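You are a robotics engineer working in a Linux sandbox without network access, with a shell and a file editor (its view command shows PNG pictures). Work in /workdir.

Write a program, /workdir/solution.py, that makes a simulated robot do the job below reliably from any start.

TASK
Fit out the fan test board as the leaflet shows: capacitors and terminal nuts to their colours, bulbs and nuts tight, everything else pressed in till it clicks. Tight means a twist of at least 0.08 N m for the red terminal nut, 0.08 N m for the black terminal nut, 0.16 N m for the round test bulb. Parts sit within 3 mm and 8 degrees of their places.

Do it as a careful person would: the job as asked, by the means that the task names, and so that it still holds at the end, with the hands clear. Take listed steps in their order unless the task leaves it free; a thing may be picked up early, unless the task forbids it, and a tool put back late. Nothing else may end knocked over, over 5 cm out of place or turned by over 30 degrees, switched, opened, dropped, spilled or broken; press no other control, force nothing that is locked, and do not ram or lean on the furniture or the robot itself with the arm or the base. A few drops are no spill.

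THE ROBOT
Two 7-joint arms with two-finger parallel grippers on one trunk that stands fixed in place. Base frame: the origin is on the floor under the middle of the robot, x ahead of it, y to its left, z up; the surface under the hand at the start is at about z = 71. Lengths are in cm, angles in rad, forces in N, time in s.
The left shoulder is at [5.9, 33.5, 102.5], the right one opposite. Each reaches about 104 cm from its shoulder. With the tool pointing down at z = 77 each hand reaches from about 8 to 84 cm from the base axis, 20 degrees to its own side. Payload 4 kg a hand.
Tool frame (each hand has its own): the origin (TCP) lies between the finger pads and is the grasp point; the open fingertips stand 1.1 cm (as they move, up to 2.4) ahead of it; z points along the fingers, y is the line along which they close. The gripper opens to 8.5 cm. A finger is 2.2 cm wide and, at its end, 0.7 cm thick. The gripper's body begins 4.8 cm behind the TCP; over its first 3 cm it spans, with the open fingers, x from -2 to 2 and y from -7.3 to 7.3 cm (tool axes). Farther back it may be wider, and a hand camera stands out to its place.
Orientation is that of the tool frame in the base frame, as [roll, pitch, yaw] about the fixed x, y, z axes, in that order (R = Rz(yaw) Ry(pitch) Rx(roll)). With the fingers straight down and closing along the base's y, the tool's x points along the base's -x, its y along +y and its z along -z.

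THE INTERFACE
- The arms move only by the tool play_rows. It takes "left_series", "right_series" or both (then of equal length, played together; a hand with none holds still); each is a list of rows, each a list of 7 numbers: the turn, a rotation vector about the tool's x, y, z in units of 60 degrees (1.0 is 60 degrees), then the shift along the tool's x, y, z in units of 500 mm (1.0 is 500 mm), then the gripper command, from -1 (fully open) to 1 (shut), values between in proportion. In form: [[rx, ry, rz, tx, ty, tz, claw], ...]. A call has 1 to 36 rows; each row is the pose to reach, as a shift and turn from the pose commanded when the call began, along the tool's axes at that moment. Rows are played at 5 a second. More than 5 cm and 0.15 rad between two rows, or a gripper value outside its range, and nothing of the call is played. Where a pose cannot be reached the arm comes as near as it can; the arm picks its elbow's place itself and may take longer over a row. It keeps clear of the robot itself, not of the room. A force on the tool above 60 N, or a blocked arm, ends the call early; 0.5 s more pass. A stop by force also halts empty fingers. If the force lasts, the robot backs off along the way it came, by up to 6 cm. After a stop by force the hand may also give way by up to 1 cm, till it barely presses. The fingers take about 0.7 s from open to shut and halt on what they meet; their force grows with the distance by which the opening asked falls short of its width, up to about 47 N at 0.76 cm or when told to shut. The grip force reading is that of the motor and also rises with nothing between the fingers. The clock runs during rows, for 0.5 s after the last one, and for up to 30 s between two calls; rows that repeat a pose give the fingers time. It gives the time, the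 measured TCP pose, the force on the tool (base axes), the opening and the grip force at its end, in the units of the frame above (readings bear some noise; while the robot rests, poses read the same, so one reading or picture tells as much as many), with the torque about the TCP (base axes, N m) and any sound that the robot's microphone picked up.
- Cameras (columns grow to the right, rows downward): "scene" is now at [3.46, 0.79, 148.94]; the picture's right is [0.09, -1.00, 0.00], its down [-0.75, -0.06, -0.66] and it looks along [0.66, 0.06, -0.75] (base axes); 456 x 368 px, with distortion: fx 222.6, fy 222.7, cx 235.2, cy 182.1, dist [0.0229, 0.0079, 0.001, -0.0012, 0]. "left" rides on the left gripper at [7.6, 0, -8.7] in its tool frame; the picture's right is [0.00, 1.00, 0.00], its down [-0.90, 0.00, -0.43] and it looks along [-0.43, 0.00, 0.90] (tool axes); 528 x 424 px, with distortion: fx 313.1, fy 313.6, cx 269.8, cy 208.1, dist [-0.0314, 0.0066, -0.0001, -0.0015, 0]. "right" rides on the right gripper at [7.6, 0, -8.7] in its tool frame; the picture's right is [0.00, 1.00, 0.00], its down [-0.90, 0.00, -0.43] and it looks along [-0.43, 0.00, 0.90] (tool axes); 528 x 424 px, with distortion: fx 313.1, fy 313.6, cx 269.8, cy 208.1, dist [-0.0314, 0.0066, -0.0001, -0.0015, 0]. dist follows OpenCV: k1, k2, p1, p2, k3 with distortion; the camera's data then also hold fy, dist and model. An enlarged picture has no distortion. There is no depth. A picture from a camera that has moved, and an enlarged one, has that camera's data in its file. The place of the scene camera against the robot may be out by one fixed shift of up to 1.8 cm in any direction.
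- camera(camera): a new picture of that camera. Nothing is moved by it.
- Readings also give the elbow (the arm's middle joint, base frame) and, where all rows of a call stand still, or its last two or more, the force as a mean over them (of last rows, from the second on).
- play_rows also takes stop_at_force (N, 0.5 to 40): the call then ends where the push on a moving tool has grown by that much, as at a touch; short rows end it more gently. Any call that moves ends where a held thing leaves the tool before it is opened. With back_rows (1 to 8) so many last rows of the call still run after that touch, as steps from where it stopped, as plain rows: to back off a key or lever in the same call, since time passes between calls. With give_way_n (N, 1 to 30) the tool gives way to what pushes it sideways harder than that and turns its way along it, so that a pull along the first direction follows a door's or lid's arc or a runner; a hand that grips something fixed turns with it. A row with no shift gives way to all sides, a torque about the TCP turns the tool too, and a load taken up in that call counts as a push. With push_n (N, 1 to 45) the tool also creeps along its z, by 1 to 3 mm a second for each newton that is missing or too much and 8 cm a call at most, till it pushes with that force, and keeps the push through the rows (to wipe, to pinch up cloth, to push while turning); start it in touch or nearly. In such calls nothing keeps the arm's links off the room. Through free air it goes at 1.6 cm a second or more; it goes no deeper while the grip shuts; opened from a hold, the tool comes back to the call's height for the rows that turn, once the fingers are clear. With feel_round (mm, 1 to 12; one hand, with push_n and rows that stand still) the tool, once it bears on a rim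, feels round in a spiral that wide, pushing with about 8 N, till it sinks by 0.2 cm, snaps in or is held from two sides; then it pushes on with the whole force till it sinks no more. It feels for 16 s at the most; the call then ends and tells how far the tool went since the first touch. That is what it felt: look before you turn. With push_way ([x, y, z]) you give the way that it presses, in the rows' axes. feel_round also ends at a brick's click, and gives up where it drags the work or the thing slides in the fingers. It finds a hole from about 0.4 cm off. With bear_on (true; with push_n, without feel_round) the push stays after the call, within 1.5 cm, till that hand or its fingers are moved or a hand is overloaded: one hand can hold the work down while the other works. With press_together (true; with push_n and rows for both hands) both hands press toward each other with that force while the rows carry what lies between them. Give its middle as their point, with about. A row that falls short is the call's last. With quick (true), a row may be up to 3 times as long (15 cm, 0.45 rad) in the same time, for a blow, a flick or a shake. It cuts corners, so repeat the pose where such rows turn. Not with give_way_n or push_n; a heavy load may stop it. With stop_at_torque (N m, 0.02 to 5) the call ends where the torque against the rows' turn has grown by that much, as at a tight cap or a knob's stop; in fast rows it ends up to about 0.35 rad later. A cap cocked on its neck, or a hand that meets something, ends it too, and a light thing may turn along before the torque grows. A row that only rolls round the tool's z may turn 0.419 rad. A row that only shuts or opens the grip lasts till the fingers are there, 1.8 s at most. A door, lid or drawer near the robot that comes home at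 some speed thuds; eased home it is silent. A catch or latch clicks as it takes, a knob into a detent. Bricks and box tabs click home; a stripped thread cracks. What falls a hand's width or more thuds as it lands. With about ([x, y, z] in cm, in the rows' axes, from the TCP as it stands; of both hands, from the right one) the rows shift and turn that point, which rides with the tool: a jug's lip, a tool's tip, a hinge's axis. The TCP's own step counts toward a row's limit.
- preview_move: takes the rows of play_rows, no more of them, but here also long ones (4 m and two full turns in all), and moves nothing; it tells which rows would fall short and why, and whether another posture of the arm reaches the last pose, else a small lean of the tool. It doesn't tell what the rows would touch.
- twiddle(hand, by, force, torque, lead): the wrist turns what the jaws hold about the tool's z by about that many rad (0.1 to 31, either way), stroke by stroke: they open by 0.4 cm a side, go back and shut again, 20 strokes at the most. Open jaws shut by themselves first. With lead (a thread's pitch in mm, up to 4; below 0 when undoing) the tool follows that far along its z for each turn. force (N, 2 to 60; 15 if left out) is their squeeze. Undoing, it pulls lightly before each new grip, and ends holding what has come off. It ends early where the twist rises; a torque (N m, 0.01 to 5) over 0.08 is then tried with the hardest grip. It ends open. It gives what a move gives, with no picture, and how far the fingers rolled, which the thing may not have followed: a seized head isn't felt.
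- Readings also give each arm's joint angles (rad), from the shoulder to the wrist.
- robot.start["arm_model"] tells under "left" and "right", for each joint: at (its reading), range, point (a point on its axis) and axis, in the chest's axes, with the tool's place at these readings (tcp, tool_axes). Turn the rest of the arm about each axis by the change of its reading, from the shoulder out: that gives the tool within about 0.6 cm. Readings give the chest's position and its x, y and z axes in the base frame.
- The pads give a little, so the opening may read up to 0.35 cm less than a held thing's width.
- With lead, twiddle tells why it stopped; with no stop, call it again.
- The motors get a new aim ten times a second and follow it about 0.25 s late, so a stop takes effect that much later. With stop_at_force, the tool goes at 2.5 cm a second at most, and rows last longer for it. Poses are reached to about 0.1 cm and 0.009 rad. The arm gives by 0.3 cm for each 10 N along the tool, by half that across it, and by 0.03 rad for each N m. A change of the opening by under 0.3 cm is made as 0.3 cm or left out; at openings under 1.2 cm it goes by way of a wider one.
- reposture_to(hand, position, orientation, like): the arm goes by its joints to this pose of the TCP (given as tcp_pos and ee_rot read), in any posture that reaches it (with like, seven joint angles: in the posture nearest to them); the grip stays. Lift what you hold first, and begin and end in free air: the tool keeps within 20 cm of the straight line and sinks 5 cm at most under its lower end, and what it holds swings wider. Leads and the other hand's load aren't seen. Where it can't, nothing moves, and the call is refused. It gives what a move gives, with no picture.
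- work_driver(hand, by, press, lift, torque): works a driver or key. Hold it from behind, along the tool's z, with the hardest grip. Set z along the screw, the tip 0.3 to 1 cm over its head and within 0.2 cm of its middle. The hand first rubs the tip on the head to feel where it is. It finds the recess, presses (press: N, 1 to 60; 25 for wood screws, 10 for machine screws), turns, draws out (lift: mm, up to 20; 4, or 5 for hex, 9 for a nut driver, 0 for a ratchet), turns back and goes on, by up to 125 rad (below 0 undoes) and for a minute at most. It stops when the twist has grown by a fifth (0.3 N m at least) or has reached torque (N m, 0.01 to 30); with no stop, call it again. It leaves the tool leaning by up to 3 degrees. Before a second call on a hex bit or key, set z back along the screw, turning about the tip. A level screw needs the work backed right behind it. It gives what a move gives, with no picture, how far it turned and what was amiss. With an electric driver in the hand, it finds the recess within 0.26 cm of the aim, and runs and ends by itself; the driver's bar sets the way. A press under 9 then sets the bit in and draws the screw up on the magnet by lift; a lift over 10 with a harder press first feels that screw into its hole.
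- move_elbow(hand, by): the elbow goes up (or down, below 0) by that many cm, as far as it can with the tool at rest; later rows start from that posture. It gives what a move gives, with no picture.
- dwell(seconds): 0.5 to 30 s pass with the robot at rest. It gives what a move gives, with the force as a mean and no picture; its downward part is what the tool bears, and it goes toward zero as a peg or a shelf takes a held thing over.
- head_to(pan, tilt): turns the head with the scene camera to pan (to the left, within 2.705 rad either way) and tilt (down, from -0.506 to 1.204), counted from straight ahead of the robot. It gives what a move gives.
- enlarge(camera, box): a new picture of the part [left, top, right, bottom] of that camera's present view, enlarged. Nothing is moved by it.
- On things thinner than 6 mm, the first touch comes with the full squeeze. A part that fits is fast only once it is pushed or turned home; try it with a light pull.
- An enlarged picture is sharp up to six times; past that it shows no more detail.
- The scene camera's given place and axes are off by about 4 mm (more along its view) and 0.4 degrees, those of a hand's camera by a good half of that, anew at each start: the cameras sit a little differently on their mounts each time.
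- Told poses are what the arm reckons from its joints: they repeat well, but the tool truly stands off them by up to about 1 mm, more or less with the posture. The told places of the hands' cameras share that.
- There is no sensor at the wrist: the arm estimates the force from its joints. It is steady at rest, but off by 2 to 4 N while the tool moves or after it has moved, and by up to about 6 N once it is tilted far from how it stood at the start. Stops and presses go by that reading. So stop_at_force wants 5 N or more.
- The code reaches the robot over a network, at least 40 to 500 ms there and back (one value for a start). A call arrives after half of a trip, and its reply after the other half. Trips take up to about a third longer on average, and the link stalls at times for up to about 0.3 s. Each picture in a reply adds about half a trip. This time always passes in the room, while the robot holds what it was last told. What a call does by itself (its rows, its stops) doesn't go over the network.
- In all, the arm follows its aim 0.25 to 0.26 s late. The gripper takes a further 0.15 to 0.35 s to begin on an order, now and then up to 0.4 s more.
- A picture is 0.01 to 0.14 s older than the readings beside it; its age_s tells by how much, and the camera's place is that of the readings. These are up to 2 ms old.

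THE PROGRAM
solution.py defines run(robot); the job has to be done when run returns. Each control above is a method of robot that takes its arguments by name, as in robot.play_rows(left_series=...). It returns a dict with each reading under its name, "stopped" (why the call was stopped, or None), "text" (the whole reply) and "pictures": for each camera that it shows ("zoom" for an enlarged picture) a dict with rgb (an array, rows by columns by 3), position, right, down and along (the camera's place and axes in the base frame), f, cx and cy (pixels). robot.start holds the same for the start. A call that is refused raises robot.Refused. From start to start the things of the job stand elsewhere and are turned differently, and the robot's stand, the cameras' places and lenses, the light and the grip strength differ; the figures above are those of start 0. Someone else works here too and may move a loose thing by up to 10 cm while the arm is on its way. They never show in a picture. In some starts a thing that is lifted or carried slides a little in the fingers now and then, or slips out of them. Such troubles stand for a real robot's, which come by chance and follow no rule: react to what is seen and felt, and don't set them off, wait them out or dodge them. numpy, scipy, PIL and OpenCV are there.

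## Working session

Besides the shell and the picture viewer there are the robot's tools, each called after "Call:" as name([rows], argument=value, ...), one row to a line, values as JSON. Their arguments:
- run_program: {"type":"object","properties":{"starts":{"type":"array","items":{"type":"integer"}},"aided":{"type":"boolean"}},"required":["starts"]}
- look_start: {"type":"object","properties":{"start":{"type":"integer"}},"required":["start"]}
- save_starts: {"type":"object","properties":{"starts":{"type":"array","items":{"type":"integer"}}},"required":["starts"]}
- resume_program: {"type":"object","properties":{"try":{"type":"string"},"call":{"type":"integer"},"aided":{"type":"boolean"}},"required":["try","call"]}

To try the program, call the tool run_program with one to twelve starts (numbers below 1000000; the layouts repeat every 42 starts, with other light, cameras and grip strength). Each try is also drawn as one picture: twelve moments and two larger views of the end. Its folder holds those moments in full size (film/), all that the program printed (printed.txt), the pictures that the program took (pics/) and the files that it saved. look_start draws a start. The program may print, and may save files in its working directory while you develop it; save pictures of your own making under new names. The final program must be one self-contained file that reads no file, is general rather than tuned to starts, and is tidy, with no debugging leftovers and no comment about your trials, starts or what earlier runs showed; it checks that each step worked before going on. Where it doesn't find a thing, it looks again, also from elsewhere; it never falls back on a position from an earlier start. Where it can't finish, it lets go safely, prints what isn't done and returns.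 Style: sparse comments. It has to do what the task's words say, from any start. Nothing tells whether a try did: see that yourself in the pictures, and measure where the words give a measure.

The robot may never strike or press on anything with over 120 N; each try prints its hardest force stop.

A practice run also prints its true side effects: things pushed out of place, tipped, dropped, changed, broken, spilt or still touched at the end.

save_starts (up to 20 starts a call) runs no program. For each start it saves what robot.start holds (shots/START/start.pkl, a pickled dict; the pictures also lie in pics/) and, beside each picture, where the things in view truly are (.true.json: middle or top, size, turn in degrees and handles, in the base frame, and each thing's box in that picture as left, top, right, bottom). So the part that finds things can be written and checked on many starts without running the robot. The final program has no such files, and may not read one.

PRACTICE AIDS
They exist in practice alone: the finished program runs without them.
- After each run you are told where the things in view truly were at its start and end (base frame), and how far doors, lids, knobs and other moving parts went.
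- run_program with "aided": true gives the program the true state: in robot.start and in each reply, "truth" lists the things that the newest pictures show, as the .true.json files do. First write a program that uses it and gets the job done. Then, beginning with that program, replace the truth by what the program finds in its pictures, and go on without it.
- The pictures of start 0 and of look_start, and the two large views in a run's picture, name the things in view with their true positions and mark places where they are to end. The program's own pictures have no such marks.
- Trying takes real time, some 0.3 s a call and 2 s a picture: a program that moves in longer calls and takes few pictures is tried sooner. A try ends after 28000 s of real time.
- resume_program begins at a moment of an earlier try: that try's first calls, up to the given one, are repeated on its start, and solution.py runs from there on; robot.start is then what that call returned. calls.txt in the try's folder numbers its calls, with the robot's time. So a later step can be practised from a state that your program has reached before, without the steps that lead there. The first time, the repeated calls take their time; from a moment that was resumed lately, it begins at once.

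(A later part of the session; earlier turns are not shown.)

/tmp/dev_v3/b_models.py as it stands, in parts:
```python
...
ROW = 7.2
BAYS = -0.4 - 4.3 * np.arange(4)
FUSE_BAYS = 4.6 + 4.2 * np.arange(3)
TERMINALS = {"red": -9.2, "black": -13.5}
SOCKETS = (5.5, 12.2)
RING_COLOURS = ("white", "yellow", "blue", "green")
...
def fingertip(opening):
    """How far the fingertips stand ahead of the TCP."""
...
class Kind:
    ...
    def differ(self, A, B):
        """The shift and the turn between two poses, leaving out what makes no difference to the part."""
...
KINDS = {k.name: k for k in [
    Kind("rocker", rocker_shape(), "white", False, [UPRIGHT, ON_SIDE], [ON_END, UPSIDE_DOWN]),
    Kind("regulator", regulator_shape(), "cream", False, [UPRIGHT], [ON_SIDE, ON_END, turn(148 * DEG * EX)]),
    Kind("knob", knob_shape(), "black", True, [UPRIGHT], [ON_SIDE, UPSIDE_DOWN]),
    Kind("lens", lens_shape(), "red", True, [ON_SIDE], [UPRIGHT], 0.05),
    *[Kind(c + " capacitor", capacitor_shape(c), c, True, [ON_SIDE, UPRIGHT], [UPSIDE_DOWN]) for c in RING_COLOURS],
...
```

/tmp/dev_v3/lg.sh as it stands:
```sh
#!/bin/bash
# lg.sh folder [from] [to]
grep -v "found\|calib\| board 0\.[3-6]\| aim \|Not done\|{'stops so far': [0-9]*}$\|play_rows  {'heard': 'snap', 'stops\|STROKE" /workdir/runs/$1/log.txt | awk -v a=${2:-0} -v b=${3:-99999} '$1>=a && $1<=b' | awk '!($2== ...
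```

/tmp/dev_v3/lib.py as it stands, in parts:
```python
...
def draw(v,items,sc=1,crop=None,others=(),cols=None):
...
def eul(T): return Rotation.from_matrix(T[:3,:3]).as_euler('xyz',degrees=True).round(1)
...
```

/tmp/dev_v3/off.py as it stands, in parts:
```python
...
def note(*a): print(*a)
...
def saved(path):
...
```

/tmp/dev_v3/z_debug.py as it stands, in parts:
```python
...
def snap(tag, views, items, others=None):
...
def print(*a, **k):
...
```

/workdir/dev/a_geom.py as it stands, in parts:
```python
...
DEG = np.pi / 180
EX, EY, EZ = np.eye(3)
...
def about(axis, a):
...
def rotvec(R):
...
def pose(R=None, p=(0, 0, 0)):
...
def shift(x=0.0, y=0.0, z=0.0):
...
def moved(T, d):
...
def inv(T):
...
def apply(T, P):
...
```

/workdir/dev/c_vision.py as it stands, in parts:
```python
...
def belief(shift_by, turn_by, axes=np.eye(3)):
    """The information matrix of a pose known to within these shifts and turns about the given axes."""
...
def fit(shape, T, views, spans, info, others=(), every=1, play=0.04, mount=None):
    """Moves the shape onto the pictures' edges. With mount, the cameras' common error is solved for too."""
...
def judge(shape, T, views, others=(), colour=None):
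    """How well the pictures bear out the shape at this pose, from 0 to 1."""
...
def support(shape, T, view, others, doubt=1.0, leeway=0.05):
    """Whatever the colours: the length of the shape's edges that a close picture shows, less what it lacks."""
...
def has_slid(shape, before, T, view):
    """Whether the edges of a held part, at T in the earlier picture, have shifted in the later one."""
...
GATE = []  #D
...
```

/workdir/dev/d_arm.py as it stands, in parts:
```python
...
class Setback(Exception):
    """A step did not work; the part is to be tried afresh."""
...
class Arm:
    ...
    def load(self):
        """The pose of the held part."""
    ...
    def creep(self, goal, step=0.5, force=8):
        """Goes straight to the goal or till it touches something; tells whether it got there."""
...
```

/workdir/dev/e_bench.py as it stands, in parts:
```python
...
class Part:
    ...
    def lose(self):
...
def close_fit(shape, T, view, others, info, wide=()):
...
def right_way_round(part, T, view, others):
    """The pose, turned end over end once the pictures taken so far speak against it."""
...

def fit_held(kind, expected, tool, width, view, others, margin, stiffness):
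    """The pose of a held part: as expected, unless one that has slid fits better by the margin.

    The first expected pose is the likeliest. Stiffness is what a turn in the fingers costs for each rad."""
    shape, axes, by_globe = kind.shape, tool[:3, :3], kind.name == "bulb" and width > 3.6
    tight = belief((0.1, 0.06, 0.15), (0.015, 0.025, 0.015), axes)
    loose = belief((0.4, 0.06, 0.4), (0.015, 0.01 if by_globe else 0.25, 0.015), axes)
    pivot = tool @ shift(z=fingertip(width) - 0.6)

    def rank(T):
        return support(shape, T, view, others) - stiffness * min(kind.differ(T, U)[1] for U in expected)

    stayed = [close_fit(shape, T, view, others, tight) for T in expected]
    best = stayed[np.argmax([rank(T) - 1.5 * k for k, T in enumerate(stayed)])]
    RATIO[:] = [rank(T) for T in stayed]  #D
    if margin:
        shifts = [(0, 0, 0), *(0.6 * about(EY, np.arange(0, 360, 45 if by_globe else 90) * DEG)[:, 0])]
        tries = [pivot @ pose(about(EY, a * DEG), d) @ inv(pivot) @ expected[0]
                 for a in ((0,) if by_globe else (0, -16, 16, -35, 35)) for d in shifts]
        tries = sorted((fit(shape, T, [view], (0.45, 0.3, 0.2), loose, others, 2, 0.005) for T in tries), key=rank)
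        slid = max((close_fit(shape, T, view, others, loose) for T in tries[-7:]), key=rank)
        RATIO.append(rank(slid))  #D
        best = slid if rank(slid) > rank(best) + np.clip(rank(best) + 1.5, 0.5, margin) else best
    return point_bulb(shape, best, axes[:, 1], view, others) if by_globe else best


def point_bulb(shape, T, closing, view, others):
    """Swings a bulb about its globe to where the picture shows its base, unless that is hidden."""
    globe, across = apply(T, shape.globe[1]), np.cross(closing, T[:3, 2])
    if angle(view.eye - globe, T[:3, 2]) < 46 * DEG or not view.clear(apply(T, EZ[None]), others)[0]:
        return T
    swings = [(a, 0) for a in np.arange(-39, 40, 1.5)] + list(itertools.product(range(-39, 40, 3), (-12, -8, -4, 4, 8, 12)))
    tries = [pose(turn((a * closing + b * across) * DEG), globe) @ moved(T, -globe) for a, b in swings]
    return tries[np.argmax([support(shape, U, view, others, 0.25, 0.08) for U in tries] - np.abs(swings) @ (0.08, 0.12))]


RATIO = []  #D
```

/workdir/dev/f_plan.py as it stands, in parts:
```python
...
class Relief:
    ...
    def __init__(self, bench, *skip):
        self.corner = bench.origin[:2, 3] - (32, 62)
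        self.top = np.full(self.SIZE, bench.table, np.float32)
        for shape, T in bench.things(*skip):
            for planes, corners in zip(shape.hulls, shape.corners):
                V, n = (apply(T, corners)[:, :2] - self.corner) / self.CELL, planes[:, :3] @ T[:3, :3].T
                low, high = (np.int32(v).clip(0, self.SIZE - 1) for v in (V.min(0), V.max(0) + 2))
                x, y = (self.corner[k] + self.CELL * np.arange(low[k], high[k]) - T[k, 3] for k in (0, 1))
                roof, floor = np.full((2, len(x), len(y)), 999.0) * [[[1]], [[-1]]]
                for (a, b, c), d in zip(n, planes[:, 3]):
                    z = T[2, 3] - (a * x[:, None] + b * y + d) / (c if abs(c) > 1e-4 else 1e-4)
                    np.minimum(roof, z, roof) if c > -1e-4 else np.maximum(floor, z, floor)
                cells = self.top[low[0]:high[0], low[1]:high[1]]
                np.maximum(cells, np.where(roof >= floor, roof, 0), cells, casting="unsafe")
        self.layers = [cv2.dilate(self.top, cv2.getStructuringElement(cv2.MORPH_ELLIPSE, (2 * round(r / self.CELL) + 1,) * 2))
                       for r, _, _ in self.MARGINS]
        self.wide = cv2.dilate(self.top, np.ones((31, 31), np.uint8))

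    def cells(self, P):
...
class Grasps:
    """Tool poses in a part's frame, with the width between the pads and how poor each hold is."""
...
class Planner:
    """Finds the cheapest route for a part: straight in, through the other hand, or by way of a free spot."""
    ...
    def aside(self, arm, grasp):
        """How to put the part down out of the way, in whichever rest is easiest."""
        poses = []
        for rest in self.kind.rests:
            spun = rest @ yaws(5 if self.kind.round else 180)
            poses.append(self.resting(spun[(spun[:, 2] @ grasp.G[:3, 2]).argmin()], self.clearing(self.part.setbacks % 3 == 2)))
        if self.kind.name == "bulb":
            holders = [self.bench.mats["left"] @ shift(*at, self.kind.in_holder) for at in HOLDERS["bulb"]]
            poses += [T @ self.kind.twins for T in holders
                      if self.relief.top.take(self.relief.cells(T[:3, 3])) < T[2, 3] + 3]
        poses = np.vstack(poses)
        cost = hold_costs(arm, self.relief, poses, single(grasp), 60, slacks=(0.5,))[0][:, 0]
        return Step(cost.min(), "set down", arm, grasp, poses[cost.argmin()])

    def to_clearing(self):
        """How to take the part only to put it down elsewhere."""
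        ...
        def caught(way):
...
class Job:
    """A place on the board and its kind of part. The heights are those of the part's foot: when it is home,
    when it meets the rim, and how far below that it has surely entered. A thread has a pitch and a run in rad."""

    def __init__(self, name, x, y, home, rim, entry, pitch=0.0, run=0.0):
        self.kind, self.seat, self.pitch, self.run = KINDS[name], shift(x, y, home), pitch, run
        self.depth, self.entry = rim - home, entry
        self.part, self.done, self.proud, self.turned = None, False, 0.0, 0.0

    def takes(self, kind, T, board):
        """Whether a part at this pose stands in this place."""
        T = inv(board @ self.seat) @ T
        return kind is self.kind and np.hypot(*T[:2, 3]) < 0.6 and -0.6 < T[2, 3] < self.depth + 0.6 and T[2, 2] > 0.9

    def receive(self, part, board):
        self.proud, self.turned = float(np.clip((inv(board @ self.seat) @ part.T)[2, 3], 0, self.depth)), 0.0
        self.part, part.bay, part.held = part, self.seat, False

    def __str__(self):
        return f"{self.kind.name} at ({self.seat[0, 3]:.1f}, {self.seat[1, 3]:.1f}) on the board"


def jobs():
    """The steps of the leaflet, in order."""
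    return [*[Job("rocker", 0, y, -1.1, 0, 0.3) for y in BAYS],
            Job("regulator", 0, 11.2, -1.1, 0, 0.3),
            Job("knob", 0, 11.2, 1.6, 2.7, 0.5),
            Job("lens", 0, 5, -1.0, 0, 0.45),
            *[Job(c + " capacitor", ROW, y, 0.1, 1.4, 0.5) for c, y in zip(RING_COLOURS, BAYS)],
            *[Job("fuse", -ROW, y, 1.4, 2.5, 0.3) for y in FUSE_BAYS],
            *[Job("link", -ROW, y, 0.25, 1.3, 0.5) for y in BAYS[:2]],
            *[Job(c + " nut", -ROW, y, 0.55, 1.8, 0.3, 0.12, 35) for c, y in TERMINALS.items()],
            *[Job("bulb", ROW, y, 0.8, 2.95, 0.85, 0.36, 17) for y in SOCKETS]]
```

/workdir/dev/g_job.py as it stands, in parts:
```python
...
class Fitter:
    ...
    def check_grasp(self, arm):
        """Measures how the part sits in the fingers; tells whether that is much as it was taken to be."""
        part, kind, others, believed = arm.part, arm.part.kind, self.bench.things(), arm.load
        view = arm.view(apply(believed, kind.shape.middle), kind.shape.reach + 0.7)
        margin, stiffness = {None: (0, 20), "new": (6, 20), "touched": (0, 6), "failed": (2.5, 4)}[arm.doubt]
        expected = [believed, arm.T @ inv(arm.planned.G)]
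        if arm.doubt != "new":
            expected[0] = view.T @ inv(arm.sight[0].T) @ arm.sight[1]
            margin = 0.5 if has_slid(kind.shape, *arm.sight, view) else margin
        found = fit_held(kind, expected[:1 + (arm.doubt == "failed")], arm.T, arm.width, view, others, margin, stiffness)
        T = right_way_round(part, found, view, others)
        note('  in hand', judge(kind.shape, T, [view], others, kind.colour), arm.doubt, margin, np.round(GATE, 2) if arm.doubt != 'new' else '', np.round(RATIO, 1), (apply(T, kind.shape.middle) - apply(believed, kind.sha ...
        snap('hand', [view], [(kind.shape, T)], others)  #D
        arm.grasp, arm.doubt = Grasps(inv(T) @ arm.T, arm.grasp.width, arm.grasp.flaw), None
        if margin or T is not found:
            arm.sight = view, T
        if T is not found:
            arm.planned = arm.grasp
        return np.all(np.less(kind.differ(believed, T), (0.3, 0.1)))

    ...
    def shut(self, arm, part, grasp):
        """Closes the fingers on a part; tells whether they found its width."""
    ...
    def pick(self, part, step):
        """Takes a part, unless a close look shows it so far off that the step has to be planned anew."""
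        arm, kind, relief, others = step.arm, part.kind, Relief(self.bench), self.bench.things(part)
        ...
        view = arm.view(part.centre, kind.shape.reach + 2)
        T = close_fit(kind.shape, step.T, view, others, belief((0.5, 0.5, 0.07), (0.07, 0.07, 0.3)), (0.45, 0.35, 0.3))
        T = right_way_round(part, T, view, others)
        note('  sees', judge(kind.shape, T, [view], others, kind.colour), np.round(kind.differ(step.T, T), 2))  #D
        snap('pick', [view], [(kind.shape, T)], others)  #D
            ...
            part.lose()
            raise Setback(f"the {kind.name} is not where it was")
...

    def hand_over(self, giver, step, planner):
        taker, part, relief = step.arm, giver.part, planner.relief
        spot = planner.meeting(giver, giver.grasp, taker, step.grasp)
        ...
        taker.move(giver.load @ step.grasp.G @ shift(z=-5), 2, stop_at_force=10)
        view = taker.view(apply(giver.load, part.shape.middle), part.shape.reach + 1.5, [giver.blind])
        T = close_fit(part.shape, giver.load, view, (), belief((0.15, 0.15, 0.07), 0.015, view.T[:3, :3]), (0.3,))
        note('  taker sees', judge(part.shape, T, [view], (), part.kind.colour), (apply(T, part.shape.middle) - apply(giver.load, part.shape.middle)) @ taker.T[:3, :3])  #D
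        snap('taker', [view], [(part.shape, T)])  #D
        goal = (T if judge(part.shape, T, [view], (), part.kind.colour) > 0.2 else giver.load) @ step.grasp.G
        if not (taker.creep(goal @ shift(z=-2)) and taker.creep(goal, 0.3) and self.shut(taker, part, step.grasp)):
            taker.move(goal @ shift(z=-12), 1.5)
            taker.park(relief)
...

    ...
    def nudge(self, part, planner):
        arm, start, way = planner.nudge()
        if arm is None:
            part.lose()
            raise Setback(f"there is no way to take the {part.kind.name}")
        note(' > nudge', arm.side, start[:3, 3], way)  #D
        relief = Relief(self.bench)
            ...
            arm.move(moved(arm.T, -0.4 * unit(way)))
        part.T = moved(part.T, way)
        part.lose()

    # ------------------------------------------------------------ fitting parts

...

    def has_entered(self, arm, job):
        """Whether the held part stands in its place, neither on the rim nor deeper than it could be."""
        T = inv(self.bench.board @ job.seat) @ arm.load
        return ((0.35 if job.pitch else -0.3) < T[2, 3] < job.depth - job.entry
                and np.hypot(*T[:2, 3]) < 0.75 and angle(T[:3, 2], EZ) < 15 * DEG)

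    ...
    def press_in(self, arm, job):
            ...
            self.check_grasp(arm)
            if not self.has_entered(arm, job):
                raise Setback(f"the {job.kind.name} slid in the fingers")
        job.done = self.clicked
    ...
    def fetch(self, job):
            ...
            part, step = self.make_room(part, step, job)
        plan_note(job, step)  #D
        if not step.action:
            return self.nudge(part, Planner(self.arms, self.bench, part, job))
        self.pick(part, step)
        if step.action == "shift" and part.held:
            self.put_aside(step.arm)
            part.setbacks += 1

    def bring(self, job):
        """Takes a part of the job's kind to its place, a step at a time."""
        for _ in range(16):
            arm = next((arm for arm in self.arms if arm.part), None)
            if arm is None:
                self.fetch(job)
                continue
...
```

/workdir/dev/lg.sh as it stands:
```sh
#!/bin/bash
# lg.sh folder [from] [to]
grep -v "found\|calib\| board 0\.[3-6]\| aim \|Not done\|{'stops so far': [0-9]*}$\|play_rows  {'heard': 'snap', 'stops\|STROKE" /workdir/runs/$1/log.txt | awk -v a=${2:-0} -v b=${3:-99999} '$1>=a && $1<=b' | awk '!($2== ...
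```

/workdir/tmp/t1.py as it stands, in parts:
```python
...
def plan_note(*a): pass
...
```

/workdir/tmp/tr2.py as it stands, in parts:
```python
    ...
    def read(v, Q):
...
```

```bash
cd /workdir && python3 - <<'E'
p='dev/e_bench.py'; s=open(p).read()
a=s.index('def fit_held'); b=s.index('def point_bulb')
s=s[:a]+'''# Per reason for doubt: the margin by which a slid pose has to fit better (0: none is sought), what a turn in the
# fingers costs for each rad, and how many degrees it may come to.
DOUBTS = {None: (0, 20, 0), "new": (6, 20, 8), "touched": (0, 6, 0), "slid": (0.5, 20, 35), "failed": (2.5, 4, 35),
          "swung": (0.5, 3, 105)}


def fit_held(kind, expected, tool, width, view, others, doubt):
    """The pose of a held part: one of the expected, of which the first is the likeliest, unless it has slid."""
    shape, axes, by_globe = kind.shape, tool[:3, :3], kind.name == "bulb" and width > 3.6
    margin, stiffness, widest = DOUBTS[doubt]
    tight = belief((0.1, 0.06, 0.15), (0.015, 0.025, 0.015), axes)
    loose = belief((0.4, 0.06, 0.4), (0.015, 0.01 if by_globe else 0.25, 0.015), axes)
    pivot = tool @ shift(z=fingertip(width) - 0.6)

    def rank(T):
        turned = min(kind.differ(T, U)[1] for U in expected)
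        return support(shape, T, view, others) - stiffness * turned - 60 * max(0, turned - (widest + 4) * DEG) * bool(margin)

    stayed = [close_fit(shape, T, view, others, tight) for T in expected]
    best = stayed[np.argmax([rank(T) - 1.5 * k for k, T in enumerate(stayed)])]
    RATIO[:] = [rank(T) for T in stayed]  #D
    if margin:
        swings = [0] if by_globe else np.linspace(-widest, widest, 1 + 2 * int(np.ceil(widest / 17.5)))
        shifts = [(0, 0, 0), *(0.6 * about(EY, np.arange(0, 360, 45 if by_globe else 90) * DEG)[:, 0])]
        tries = [pivot @ pose(about(EY, a * DEG), d) @ inv(pivot) @ expected[0] for a in swings for d in shifts]
        tries = sorted((fit(shape, T, [view], (0.45, 0.3, 0.2), loose, others, 2, 0.005) for T in tries), key=rank)
        slid = max((close_fit(shape, T, view, others, loose) for T in tries[-7:] + expected), key=rank)
        RATIO.append(rank(slid))  #D
        best = slid if rank(slid) > rank(best) + np.clip(rank(best) + 1.5, 0.5, margin) else best
    return point_bulb(shape, best, axes[:, 1], view, others) if by_globe else best


'''+s[b:]
open(p,'w').write(s)
E
cat > tmp/x5.py <<'E'
exec(open('/workdir/dev/off.py').read())
import glob
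def L(run,t): 
    f=glob.glob(f'/workdir/runs/{run}/dbg/{t}*.pkl')[0]; v,it,o=saved(f); d=pickle.load(open(f,'rb')); return v,it[0][1],o,d['blinds'],KINDS[it[0][0]]
ims=[]
def rel(T,U,tool): return ((T[:3,3]-U[:3,3])@tool[:3,:3]).round(2),(rotvec(T[:3,:3]@U[:3,:3].T)@tool[:3,:3]/DEG).round(1)
v,T,o,b,kind=L('022_start50','1090.8'); _,Tp,*_=L('022_start50','1082.8')
U=fit_held(kind,[Tp],b[0][1],b[0][0],v,o,'new'); print('fuse',np.round(RATIO,1),eul(U)); ims.append(draw(v,[(kind.shape,U)]))
for run,first,later,taker in (('022_start55','1902.4',['1908.8','1912.3','1914.3'],['1923.2']),('022_start59',None,['1921.8'],['1933.9'])):
    if first is None: first=[f for f in sorted(glob.glob(f'/workdir/runs/{run}/dbg/19*_hand.pkl'))][0].split('/')[-1][:6]
    v,T0,o,b,kind=L(run,first); G=inv(T0)@b[0][1]
    for t in later+taker:
        v,T,o,b,kind=L(run,t); w,tool=b[t in taker]; E=tool@inv(G)
        U=fit_held(kind,[E],tool,w,v,o,'swung'); print(run,t,np.round(RATIO,1),rel(U,E,tool),'judge',round(judge(kind.shape,U,[v],o,kind.colour),2),'used',rel(T,E,tool)); ims.append(draw(v,[(kind.shape,U)]))
ims=[cv2.resize(i,(400,321),interpolation=cv2.INTER_AREA) for i in ims]+[np.zeros((321,400,3),'u1')]
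cv2.imwrite('/workdir/tmp/a.png',np.vstack([np.hstack(ims[:4]),np.hstack(ims[4:8])]))
E
python3 tmp/x5.py; W=150 dev/lg.sh 022_start59 1889 2000
```

```text
fuse [1.2 9.5] [  4.6   0.  178. ]
022_start55 1908.8 [-6.9 10.1] (array([-0.56,  0.02, -1.01]), array([ 0.1, 41.8,  0.2])) judge 0.28 used (array([ 0.73, -0.01, -1.56]), array([ 0. , -1.8, -0. ]))
022_start55 1912.3 [-6.4  8. ] (array([-0.39,  0.  , -0.26]), array([-0.1, 24.7, -0.3])) judge 0.39 used (array([ 0.02,  0.02, -1.71]), array([-0. , -3.1,  0.1]))
022_start55 1914.3 [-6.2  8.3] (array([-0.39,  0.  , -0.26]), array([-0.1, 24.7, -0.3])) judge 0.37 used (array([ 0.02,  0.03, -1.71]), array([-0. , -3.1,  0.1]))
022_start55 1923.2 [-13.3  10.6] (array([0.2 , 0.01, 0.09]), array([-0. , 17.1, -0.1])) judge 0.53 used (array([ 0.02,  0.1 , -1.7 ]), array([ 0. , -3.1,  0.1]))
022_start59 1921.8 [-6.  10.4] (array([-0.54,  0.  ,  0.05]), array([-0. , 20.7, -0. ])) judge 0.36 used (array([-0.46,  0.  , -0.06]), array([-0. , 21.1, -0.1]))
022_start59 1933.9 [-14.   9.] (array([-0.22,  0.01, -0.83]), array([-0. , 24.7, -0.1])) judge 0.44 used (array([-0.47, -0.01, -0.13]), array([-0. , 21.4, -0. ]))
 1889.7 SCREWED bulb 18.79 True
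 1891.7 ===== 19 bulb at (7.2, 12.2) on the board cpu 123 real 2626
 1891.7 > pick right 5.7 w 2.6 ([55.4, 16.4, 74.6]), 'tilt', 10) 0.5
 1904.3 sees 0.45 [0.03 0. ]
 1912.3 > hand over left 5.5 w 4.5 0.5
 1921.8 in hand 0.37 None 0.5 [0.16 0.18] [-6.4 4.1] [-0.21 0.01 1.31] [-0. 21.1 -0.1] SLID
 1921.8 > hand over left 5.5 w 4.5 0.5
 1933.9 taker sees 0.1 [0.02 0.04 0.01]
 1948.4 in hand 0.4 new 6 [-15.3 4.1] [0.16 0.18 0.67] [-3.6 0. 2.1] SLID
 1948.4 > insert left 1.5 w 4.5 ([77.1, 5.9, 83. ]), 'tilt', 30) 0.5
 1963.5 TOUCH bulb -1.15 of 2.15 [0.02 0. ]
 1968.8 THREAD 0.94 height -1.23 [-0.05 0.07]
 1970.2 PULL rose 0.0 [ 6.2 0.6 -1.6]
 1974.0 turn left -6.02 -7.33 3.28 15
 1982.0 board 0.74 [-0.03 -0.09 0.01] 0.0
```

View /workdir/tmp/a.png

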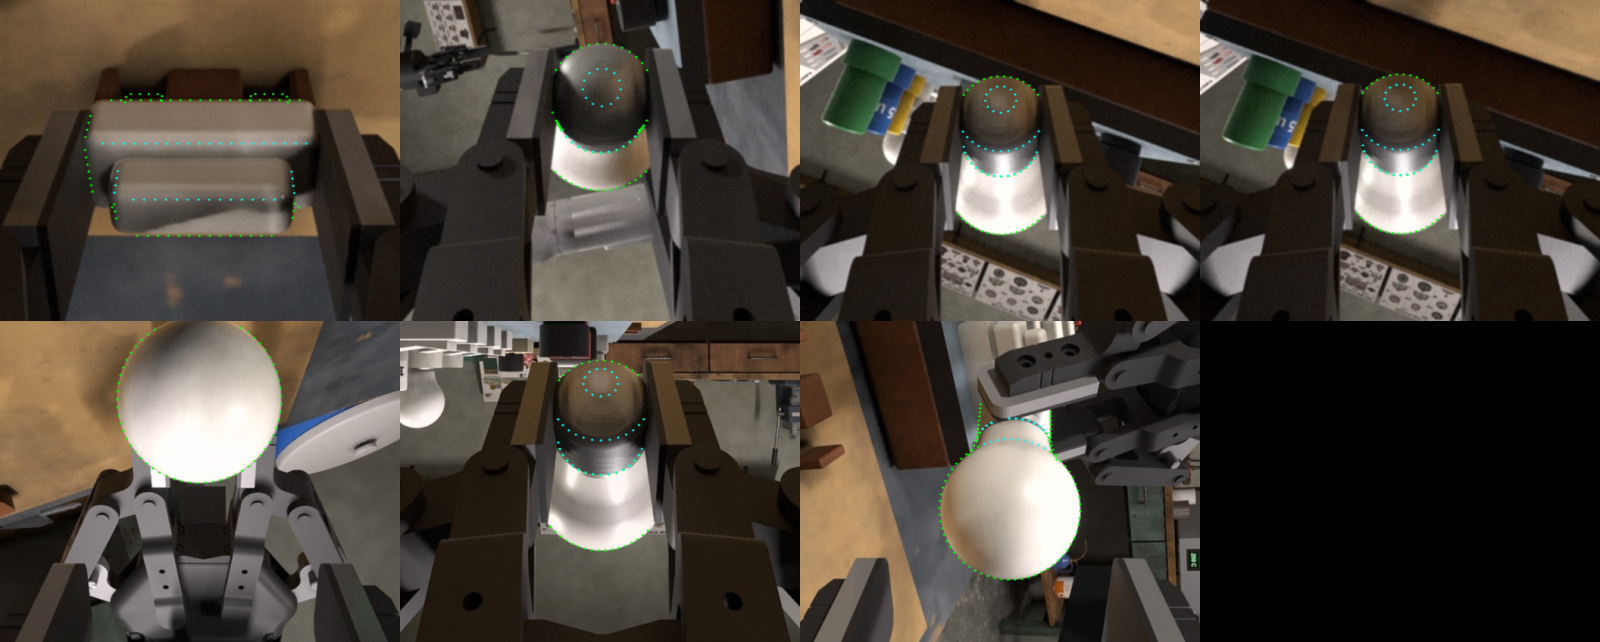

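```bash
cd /workdir && python3 - <<'E'
def sub(p,a,b):
    s=open(p).read(); assert s.count(a)==1,(p,a,s.count(a)); open(p,'w').write(s.replace(a,b))
g='dev/g_job.py'
sub(g,'''        margin, stiffness = {None: (0, 20), "new": (6, 20), "touched": (0, 6), "failed": (2.5, 4)}[arm.doubt]
        expected = [believed, arm.T @ inv(arm.planned.G)]
        if arm.doubt != "new":
            expected[0] = view.T @ inv(arm.sight[0].T) @ arm.sight[1]
            margin = 0.5 if has_slid(kind.shape, *arm.sight, view) else margin
        found = fit_held(kind, expected[:1 + (arm.doubt == "failed")], arm.T, arm.width, view, others, margin, stiffness)
''','''        doubt, expected = arm.doubt, [believed] + [arm.T @ inv(arm.planned.G)] * (arm.doubt == "failed")
        if doubt != "new":
            expected[0] = view.T @ inv(arm.sight[0].T) @ arm.sight[1]
            if doubt == "failed" or has_slid(kind.shape, *arm.sight, view):
                doubt = "swung" if kind.name == "bulb" and arm.width < 3.6 else "failed" if doubt else "slid"
        found = fit_held(kind, expected, arm.T, arm.width, view, others, doubt)
''')
sub(g,'''arm.doubt, margin, np.round(GATE, 2)''','''arm.doubt, doubt, np.round(GATE, 2)''')
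sub(g,'''int(margin == 0.5 or np.any''','''int(doubt != arm.doubt or np.any''')
sub(g,'''        if margin or T is not found:
''','''        if doubt not in (None, "touched") or T is not found:
''')
sub(g,'''        T = close_fit(kind.shape, step.T, view, others, belief((0.5, 0.5, 0.07), (0.07, 0.07, 0.3)), (0.45, 0.35, 0.3))
        T = right_way_round(part, T, view, others)
''','''        tries = [close_fit(kind.shape, step.T, view, others, belief((0.5, 0.5, 0.07), (0.07, 0.07, 0.3)), wide)
                 for wide in ((), (0.45, 0.35, 0.3))]
        T = right_way_round(part, max(tries, key=lambda U: support(kind.shape, U, view, others)), view, others)
''')
sub(g,'''        view = taker.view(apply(giver.load, part.shape.middle), part.shape.reach + 1.5, [giver.blind])
        T = close_fit(part.shape, giver.load, view, (), belief((0.15, 0.15, 0.07), 0.015, view.T[:3, :3]), (0.3,))
        note('  taker sees', judge(part.shape, T, [view], (), part.kind.colour), (apply(T, part.shape.middle) - apply(giver.load, part.shape.middle)) @ taker.T[:3, :3])  #D
        snap('taker', [view], [(part.shape, T)])  #D
        goal = (T if judge(part.shape, T, [view], (), part.kind.colour) > 0.2 else giver.load) @ step.grasp.G
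        if not (taker.creep(goal @ shift(z=-2)) and taker.creep(goal, 0.3) and self.shut(taker, part, step.grasp)):
''','''        goal, grasp = self.aim(giver, taker, step.grasp)
        if not (taker.creep(goal @ shift(z=-2)) and taker.creep(goal, 0.3) and self.shut(taker, part, grasp)):
''')
sub(g,'''    def hand_over(self, giver, step, planner):
''','''    def aim(self, giver, taker, grasp):
        """Where the taker has to go, by its own view of the part, and the grasp that it gets there."""
        kind, shape, believed = giver.part.kind, giver.part.shape, giver.load
        view = taker.view(apply(believed, shape.middle), shape.reach + 1.5, [giver.blind])
        T = close_fit(shape, believed, view, (), belief((0.15, 0.15, 0.07), 0.015, view.T[:3, :3]), (0.3,))
        note('  taker sees', judge(shape, T, [view], (), kind.colour), (apply(T, shape.middle) - apply(believed, shape.middle)) @ taker.T[:3, :3])  #D
        snap('taker', [view], [(shape, T)])  #D
        if judge(shape, T, [view], (), kind.colour) > 0.25:
            return T @ grasp.G, grasp
        if kind.name != "bulb" or giver.width > 3.6:
            return believed @ grasp.G, grasp
        T = fit_held(kind, [believed], giver.T, giver.width, view, (), "swung")
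        note('  SWUNG', judge(shape, T, [view], (), kind.colour), np.round(kind.differ(T, believed), 2))  #D
        goal = moved(believed @ grasp.G, apply(T, shape.globe[1]) - apply(believed, shape.globe[1]))
        return goal, Grasps(inv(T) @ goal, grasp.width, grasp.flaw)

    def hand_over(self, giver, step, planner):
''')
# nudge / tight grasp
sub(g,'''        arm, start, way = planner.nudge()
        if arm is None:
            part.lose()
            raise Setback(f"there is no way to take the {part.kind.name}")
''','''        """Slides a hemmed-in part free; tells whether there was a way to."""
        arm, start, way = planner.nudge()
        if arm is None:
            return False
''')
sub(g,'''        part.T = moved(part.T, way)
        part.lose()
''','''        part.T = moved(part.T, way)
        part.lose()
        return True
''')
sub(g,'''        plan_note(job, step)  #D
        if not step.action:
            return self.nudge(part, Planner(self.arms, self.bench, part, job))
        self.pick(part, step)
''','''        if not step.action:
            planner = Planner(self.arms, self.bench, part, job)
            if part.setbacks % 3 != 2 and self.nudge(part, planner):
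                return
            planner.relief.relax(min(0.35, 0.1 + 0.05 * part.setbacks))
            step = planner.to_clearing()
            note('  RELAXED', part.setbacks, step.cost)  #D
        if not step.action:
            part.lose()
            raise Setback(f"there is no way to take the {part.kind.name}")
        plan_note(job, step)  #D
        self.pick(part, step)
''')
sub(g,'''    def has_entered(self, arm, job):
        """Whether the held part stands in its place, neither on the rim nor deeper than it could be."""
        T = inv(self.bench.board @ job.seat) @ arm.load
        return ((0.35 if job.pitch else -0.3) < T[2, 3] < job.depth - job.entry
''','''    def has_entered(self, arm, job, pressed=False):
        """Whether the held part stands in its place, neither on the rim nor deeper than it could be."""
        T = inv(self.bench.board @ job.seat) @ arm.load
        return ((-0.3 if pressed else job.catch) < T[2, 3] < job.depth - job.entry
''')
sub(g,'''            if not self.has_entered(arm, job):
                raise Setback(f"the {job.kind.name} slid in the fingers")''','''            if not self.has_entered(arm, job, True):
                raise Setback(f"the {job.kind.name} slid in the fingers")''')
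f='dev/f_plan.py'
sub(f,'''        self.layers = [cv2.dilate(self.top, cv2.getStructuringElement(cv2.MORPH_ELLIPSE, (2 * round(r / self.CELL) + 1,) * 2))
                       for r, _, _ in self.MARGINS]
        self.wide = cv2.dilate(self.top, np.ones((31, 31), np.uint8))
''','''        self.layers = [cv2.dilate(self.top, self.brush(r)) for r, _, _ in self.MARGINS]
        self.wide = cv2.dilate(self.top, np.ones((31, 31), np.uint8))

    def brush(self, radius):
        return cv2.getStructuringElement(cv2.MORPH_ELLIPSE, (2 * round(radius / self.CELL) + 1,) * 2)

    def relax(self, by):
        """Lets the fingers brush against things, for a part that cannot be had otherwise."""
        self.layers[0] = cv2.erode(self.top, self.brush(by)) - 0.5 * by
''')
sub(f,'''    """A place on the board and its kind of part. The heights are those of the part's foot: when it is home,
    when it meets the rim, and how far below that it has surely entered. A thread has a pitch and a run in rad."""

    def __init__(self, name, x, y, home, rim, entry, pitch=0.0, run=0.0):
        self.kind, self.seat, self.pitch, self.run = KINDS[name], shift(x, y, home), pitch, run
        self.depth, self.entry = rim - home, entry
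''','''    """A place on the board and its kind of part.

    The heights are those of the part's foot: when it is home, when it meets the rim, how far below the rim it has
    surely entered, and how far above home it has surely been caught. A thread has a pitch, and a run in rad."""

    def __init__(self, name, x, y, home, rim, entry, catch, pitch=0.0, run=0.0):
        self.kind, self.seat, self.pitch, self.run = KINDS[name], shift(x, y, home), pitch, run
        self.depth, self.entry, self.catch = rim - home, entry, catch
''')
sub(f,'''    return [*[Job("rocker", 0, y, -1.1, 0, 0.3) for y in BAYS],
            Job("regulator", 0, 11.2, -1.1, 0, 0.3),
            Job("knob", 0, 11.2, 1.6, 2.7, 0.5),
            Job("lens", 0, 5, -1.0, 0, 0.45),
            *[Job(c + " capacitor", ROW, y, 0.1, 1.4, 0.5) for c, y in zip(RING_COLOURS, BAYS)],
            *[Job("fuse", -ROW, y, 1.4, 2.5, 0.3) for y in FUSE_BAYS],
            *[Job("link", -ROW, y, 0.25, 1.3, 0.5) for y in BAYS[:2]],
            *[Job(c + " nut", -ROW, y, 0.55, 1.8, 0.3, 0.12, 35) for c, y in TERMINALS.items()],
            *[Job("bulb", ROW, y, 0.8, 2.95, 0.85, 0.36, 17) for y in SOCKETS]]''','''    return [*[Job("rocker", 0, y, -1.1, 0, 0.3, -0.1) for y in BAYS],
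            Job("regulator", 0, 11.2, -1.1, 0, 0.3, -0.1),
            Job("knob", 0, 11.2, 1.6, 2.7, 0.5, -0.3),
            Job("lens", 0, 5, -1.0, 0, 0.45, -0.3),
            *[Job(c + " capacitor", ROW, y, 0.1, 1.4, 0.5, 0.0) for c, y in zip(RING_COLOURS, BAYS)],
            *[Job("fuse", -ROW, y, 1.4, 2.5, 0.3, 0.1) for y in FUSE_BAYS],
            *[Job("link", -ROW, y, 0.25, 1.3, 0.5, -0.3) for y in BAYS[:2]],
            *[Job(c + " nut", -ROW, y, 0.55, 1.8, 0.3, 0.35, 0.12, 35) for c, y in TERMINALS.items()],
            *[Job("bulb", ROW, y, 0.8, 2.95, 0.85, 0.35, 0.36, 17) for y in SOCKETS]]''')
E
python3 dev/mk.py; cat runs/02[12]_start*/log.txt | awk '/=====/{j=$4; if($5!="at") j=$5} /FELT/{printf "%s %s; ", j,$3}' ; echo; grep -h "PUSHED fuse.*False" -B3 -A4 runs/02[12]_start*/log.txt | sed 's/  */ /g' | cut -c1-120
```

```text
2539 lines
rocker -0.69; capacitor -0.68; capacitor -0.7; rocker -0.89; capacitor -0.89; fuse 0.09; fuse -0.56; nut -0.57; rocker -0.71; rocker -0.19; rocker -0.72; knob -0.84; capacitor -0.81; fuse -0.48; fuse -0.06; fuse -0.5; rocker -0.62; rocker -0.41; capacitor -0.85; fuse -0.33; fuse -0.32; rocker -0.6; capacitor -0.85; capacitor -0.71; capacitor -0.81; fuse -0.53; rocker -0.7; capacitor -0.79; capacitor -0.79; fuse -0.43; fuse -0.57; fuse -0.51; rocker -0.58; rocker -0.62; capacitor -0.8; capacitor -0.7; fuse -0.57; fuse -0.63; capacitor -0.85; fuse -0.61; fuse -0.84; rocker -0.76; capacitor -0.43; capacitor -0.83; capacitor -0.84; capacitor -0.81; capacitor -0.9; fuse -0.72; capacitor -0.88; capacitor -0.78; capacitor -0.85; capacitor -0.78; fuse -0.72; fuse -0.5; link -0.9; nut -0.59; rocker -0.6; capacitor -0.82; capacitor -0.94; fuse -0.54; nut -0.64; rocker -0.66; rocker -0.53; knob -0.88; capacitor -0.41; capacitor -0.72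; capacitor -0.83; capacitor -0.89; fuse -0.9; fuse -0.45; fuse -0.05; fuse -0.71; capacitor -0.85; capacitor -0.9; fuse -0.39; link -0.64; nut -0.52; rocker -0.53; rocker -0.55; capacitor -0.79; capacitor -0.69; capacitor -0.83; fuse -0.75; fuse -0.77; capacitor -0.84; capacitor -0.84; capacitor -0.68; fuse -0.68; fuse 0.09; fuse -0.52; rocker -0.51; rocker -0.37; capacitor -0.7; capacitor -0.79; capacitor -0.74; capacitor -0.61; fuse -0.46; fuse -0.59; rocker -0.77; knob -0.96; capacitor -0.8; capacitor -0.78; link -1.15; rocker -0.65; knob -1.03; capacitor -0.81; fuse -0.53; link -1.0; capacitor -0.88; fuse -0.54; fuse -0.88; rocker -0.0; capacitor -0.85; capacitor -0.69; capacitor -0.78; fuse -0.56; fuse -0.4; fuse -0.38; link -0.92; knob -0.8; capacitor -0.81; capacitor -0.92; fuse -0.46; 
 1240.8 ! right play_rows {'the right tool went since the first touch': [0.07, 0.06, -0.46]}
 1243.4 FELT -0.48 [0.07 0.08]
 1243.4 in hand 0.42 touched 0 [0.39 0.41] [5.4] [-0.02 -0. -0.04] [-0. -0. 0.] 
 1246.8 PUSHED fuse [0.02 0.07 0.55] 0.96 False [-1.5 0. 23.9]
 1249.4 in hand 0.41 touched 0 [0.38 0.41] [5.5] [-0.01 -0.01 -0.01] [-0. -0.1 -0.1] 
 1255.9 board 0.72 [ 0.02 -0.03 -0.01] -0.4
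 1262.3 thumb touches 0.12 expected 0.56
 1266.7 ===== 12 fuse at (-7.2, 8.8) on the board cpu 72 real 1651
--
 1248.7 board 0.39 [ 0.01 -0.02 -0.01] -0.4
 1251.7 aim [-0.02 0.04 -0.08] 0.2
 1255.2 TOUCH fuse -0.53 of 1.1 [-0.01 -0.02]
 1257.5 PUSHED fuse [-0.05 0.01 0. ] 1.96 False [-4.3 -4.4 23.8]
 1259.8 in hand 0.39 touched 0 [0.84 0.84] [7.8] [-0. 0. -0.] [-0. 0. 0.] 
 1273.9 board 0.6 [0.03 0.08 0.01] -0.1
 1279.0 thumb touches 0.23 expected 0.04
 1281.3 THUMB fuse left 0 35 [-0.12 0.02 -0.02] True [-3.4 4.3 33.8]
--
 1033.5 ! left play_rows {'the left tool went since the first touch': [-0.03, 0.07, -0.48]}
 1035.8 FELT -0.72 [-0.14 -0. ]
 1035.8 in hand 0.39 touched 0 [0.64 0.64] [7.5] [-0.01 -0. -0.02] [ 0. -0. -0.] 
 1038.4 PUSHED fuse [-0.12 0.01 0.32] 1.38 False [-0.9 2.7 24.3]
 1040.7 in hand 0.41 touched 0 [0.63 0.63] [7.3] [ 0. -0.01 -0.01] [-0. -0. -0.] 
 1045.7 board 0.69 [-0.04 0.04 0.02] -0.0
 1050.9 thumb touches 0.13 expected 0.32
 1054.6 ===== 13 fuse at (-7.2, 13.0) on the board cpu 111 real 1571
--
 1099.7 board 0.61 [ 0.02 0.03 -0.02] 0.1
 1103.1 aim [ 0.04 0.02 -0.02] 0.3
 1106.6 TOUCH fuse -1.16 of 1.1 [ 0.02 -0.02]
 1109.1 PUSHED fuse [ 0.04 -0.06 -0.11] 0.24 False [-3.3 0.1 23.2]
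 1111.5 in hand 0.37 touched 0 [0.63 0.63] [16.] [-0.01 -0. -0.02] [-0. -0.1 -0. ] 
 1119.0 board 0.64 [0.02 0.11 0.04] 0.1
 1124.8 thumb touches -0.91 expected 0.0
 1126.7 SETBACK the fuse is not in its place
```

```bash
cd /workdir && python3 - <<'E'
def sub(p,a,b):
    s=open(p).read(); assert s.count(a)==1,(p,a,s.count(a)); open(p,'w').write(s.replace(a,b))
g='dev/g_job.py'
sub(g,'''            if doubt == "failed" or has_slid(kind.shape, *arm.sight, view):
                doubt = "swung" if kind.name == "bulb" and arm.width < 3.6 else "failed" if doubt else "slid"
''','''            if has_slid(kind.shape, *arm.sight, view):
                doubt = "knocked" if doubt else "slid"
            if doubt and kind.name == "bulb" and arm.width < 3.6:
                doubt = "swung"
''')
sub('dev/e_bench.py','''DOUBTS = {None: (0, 20, 0), "new": (6, 20, 8), "touched": (0, 6, 0), "slid": (0.5, 20, 35), "failed": (2.5, 4, 35),
          "swung": (0.5, 3, 105)}''','''DOUBTS = {None: (0, 20, 0), "new": (6, 20, 8), "touched": (0, 6, 0), "failed": (2.5, 4, 35),
          "slid": (0.5, 20, 35), "knocked": (0.5, 5, 35), "swung": (0.5, 3, 105)}''')
sub('dev/f_plan.py','self.part.setbacks % 3 == 2','self.part.setbacks % 2 == 1')
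E
python3 dev/mk.py final; cat > tmp/lint.py <<'E'
import ast,collections,re
src=open('/workdir/solution.py').read(); tree=ast.parse(src)
loads=collections.Counter(n.id for n in ast.walk(tree) if isinstance(n,ast.Name) and isinstance(n.ctx,ast.Load))
attrs=collections.Counter(n.attr for n in ast.walk(tree) if isinstance(n,ast.Attribute) and isinstance(n.ctx,ast.Load))
for n in ast.walk(tree):
    if isinstance(n,(ast.FunctionDef,ast.ClassDef)) and not loads[n.name] and not attrs[n.name] and not n.name.startswith('__'): print('unused def',n.name)
    if isinstance(n,ast.Attribute) and isinstance(n.ctx,ast.Store) and not attrs[n.attr]: print('unused attr',n.attr,n.lineno)
    if isinstance(n,ast.FunctionDef):
        L={m.id for m in ast.walk(n) if isinstance(m,ast.Name) and isinstance(m.ctx,ast.Load)}
        for m in ast.walk(n):
            if isinstance(m,ast.Name) and isinstance(m.ctx,ast.Store) and m.id not in L and m.id!='_': print('unused local',n.name,m.id,m.lineno)
        for a in n.args.args:
            if a.arg not in L and a.arg!='self': print('unused arg',n.name,a.arg)
for n in tree.body:
    if isinstance(n,ast.Assign):
        for m in ast.walk(n):
            if isinstance(m,ast.Name) and isinstance(m.ctx,ast.Store) and not loads[m.id]: print('unused global',m.id)
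import builtins
defined={m.id for m in ast.walk(tree) if isinstance(m,ast.Name) and isinstance(m.ctx,ast.Store)}|{n.name for n in ast.walk(tree) if isinstance(n,(ast.FunctionDef,ast.ClassDef))}|{a.arg for a in ast.walk(tree) if isinstance(a,ast.arg)}|{(a.asname or a.name) for a in ast.walk(tree) if isinstance(a,ast.alias)}|{h.name for h in ast.walk(tree) if isinstance(h,ast.ExceptHandler)}
print('undefined',[k for k in loads if k not in defined and not hasattr(builtins,k)])
for k,l in enumerate(src.splitlines(),1):
    if len(l)>120: print(k,len(l),l.strip())
E
python3 tmp/lint.py
```

```text
2413 lines
undefined []
308 121 s.lathe([(2.7, 0), (2.7, 0.4)], "white", (ROW, y)).lathe([(1.9, 0.4), (1.9, 2.95)], "white", (ROW, y), bare=(2,))
393 122 return (width, thickness, np.linalg.norm(b - a) + 0.6 * thickness), (a + b) / 2, frame(b - a, np.cross(b - a, EX))
401 124 bar((s * (h + 0.9), t - 4.2), heel, 2.7, 1.5), bar((s * (h + 0.8), t - 4.5), (s * 1.32, -7.76), 3.9, 1.2),
678 122 plane = middle + np.stack(np.meshgrid(np.arange(-150, 150), np.arange(-195, 195), 0), -1)[:, :, 0] * shape.reach / 130
684 123 on_part = shape.hides(apply(inv(T), 2 * P - before.eye), apply(inv(T), before.eye), -0.07) & before.clear(P, [], -0.15)
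1040 122 strain, turned = self.link.solve(tools)[1], np.arccos((tools[:, :3, 0] @ about(EZ, roll * DEG)[:, 0]).clip(-1, 1))
1148 126 spots = [grid(apply(mat, np.array([*at, kind.in_holder + kind.shape.low[2]])), 1.25 * (kind.name == "link"), 0.25)
1219 123 facing, z, out = max((unit(view.eye - apply(T, z * EZ)) @ T[:3, 2] * out, z, out) for z, out in ((0, -1), (length, 1)))
1263 125 return support(shape, T, view, others) - stiffness * turned - 60 * max(0, turned - (widest + 4) * DEG) * bool(margin)
1282 124 swings = [(a, 0) for a in np.arange(-39, 40, 1.5)] + list(itertools.product(range(-39, 40, 3), (-12, -8, -4, 4, 8, 12)))
1284 121 return tries[np.argmax([support(shape, U, view, others, 0.25, 0.08) for U in tries] - np.abs(swings) @ (0.08, 0.12))]
1346 127 i, j = (np.int32((P[..., k] - np.float32(self.corner[k])) / self.CELL + 0.5).clip(0, self.SIZE[k] - 1) for k in (0, 1))
1450 121 cost = grasps.flaw + care * (0.6 * (tilt / 40) ** 2 + 0.5 * ((slant - 40).clip(0) / 25) ** 2) + 4 * T[..., 2, 1] ** 2
1562 129 poses = np.vstack([self.resting(UPRIGHT, spot) for spot in (plate if is_free else self.clearing(), self.clearing(True))])
1647 128 poses.append(self.resting(spun[(spun[:, 2] @ grasp.G[:3, 2]).argmin()], self.clearing(self.part.setbacks % 2 == 1)))
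1677 121 R = (about(lean, np.array([0, 20, 35]) * DEG)[:, None] @ heading @ yaws(90) @ FINGERS_DOWN).reshape(-1, 3, 3)
1686 123 or np.isinf(self.relief.crowding(start + pose(None, ways) - np.eye(4), hand_cloud(0, 0.0))).any()):
1696 125 lines = [about(EZ, a * DEG) @ about(EX, b * DEG) @ EY * -giver.link.side for a in (-30, 0, 30) for b in (-20, 0, 20)]
1726 123 """The handiest stroke that screws in a part standing at T: its cost, the grasp, and the part's first and last turn."""
1942 126 T = close_fit(BOARD, T, view, others, belief((1, 1, 0.04), (0.002, 0.002, 0.02)), (0.7, 0.5, 0.35) * (radius > 5))
2208 123 plans = [(*strokes(arm, relief, bench.board @ job.seat, TURNING[job.kind.family], 0.35), arm) for arm in self.arms]
2351 126 if job.takes(part.kind, part.T, self.bench.board) and (not arm.pinches or self.clicked or arm.is_held_down()):
```

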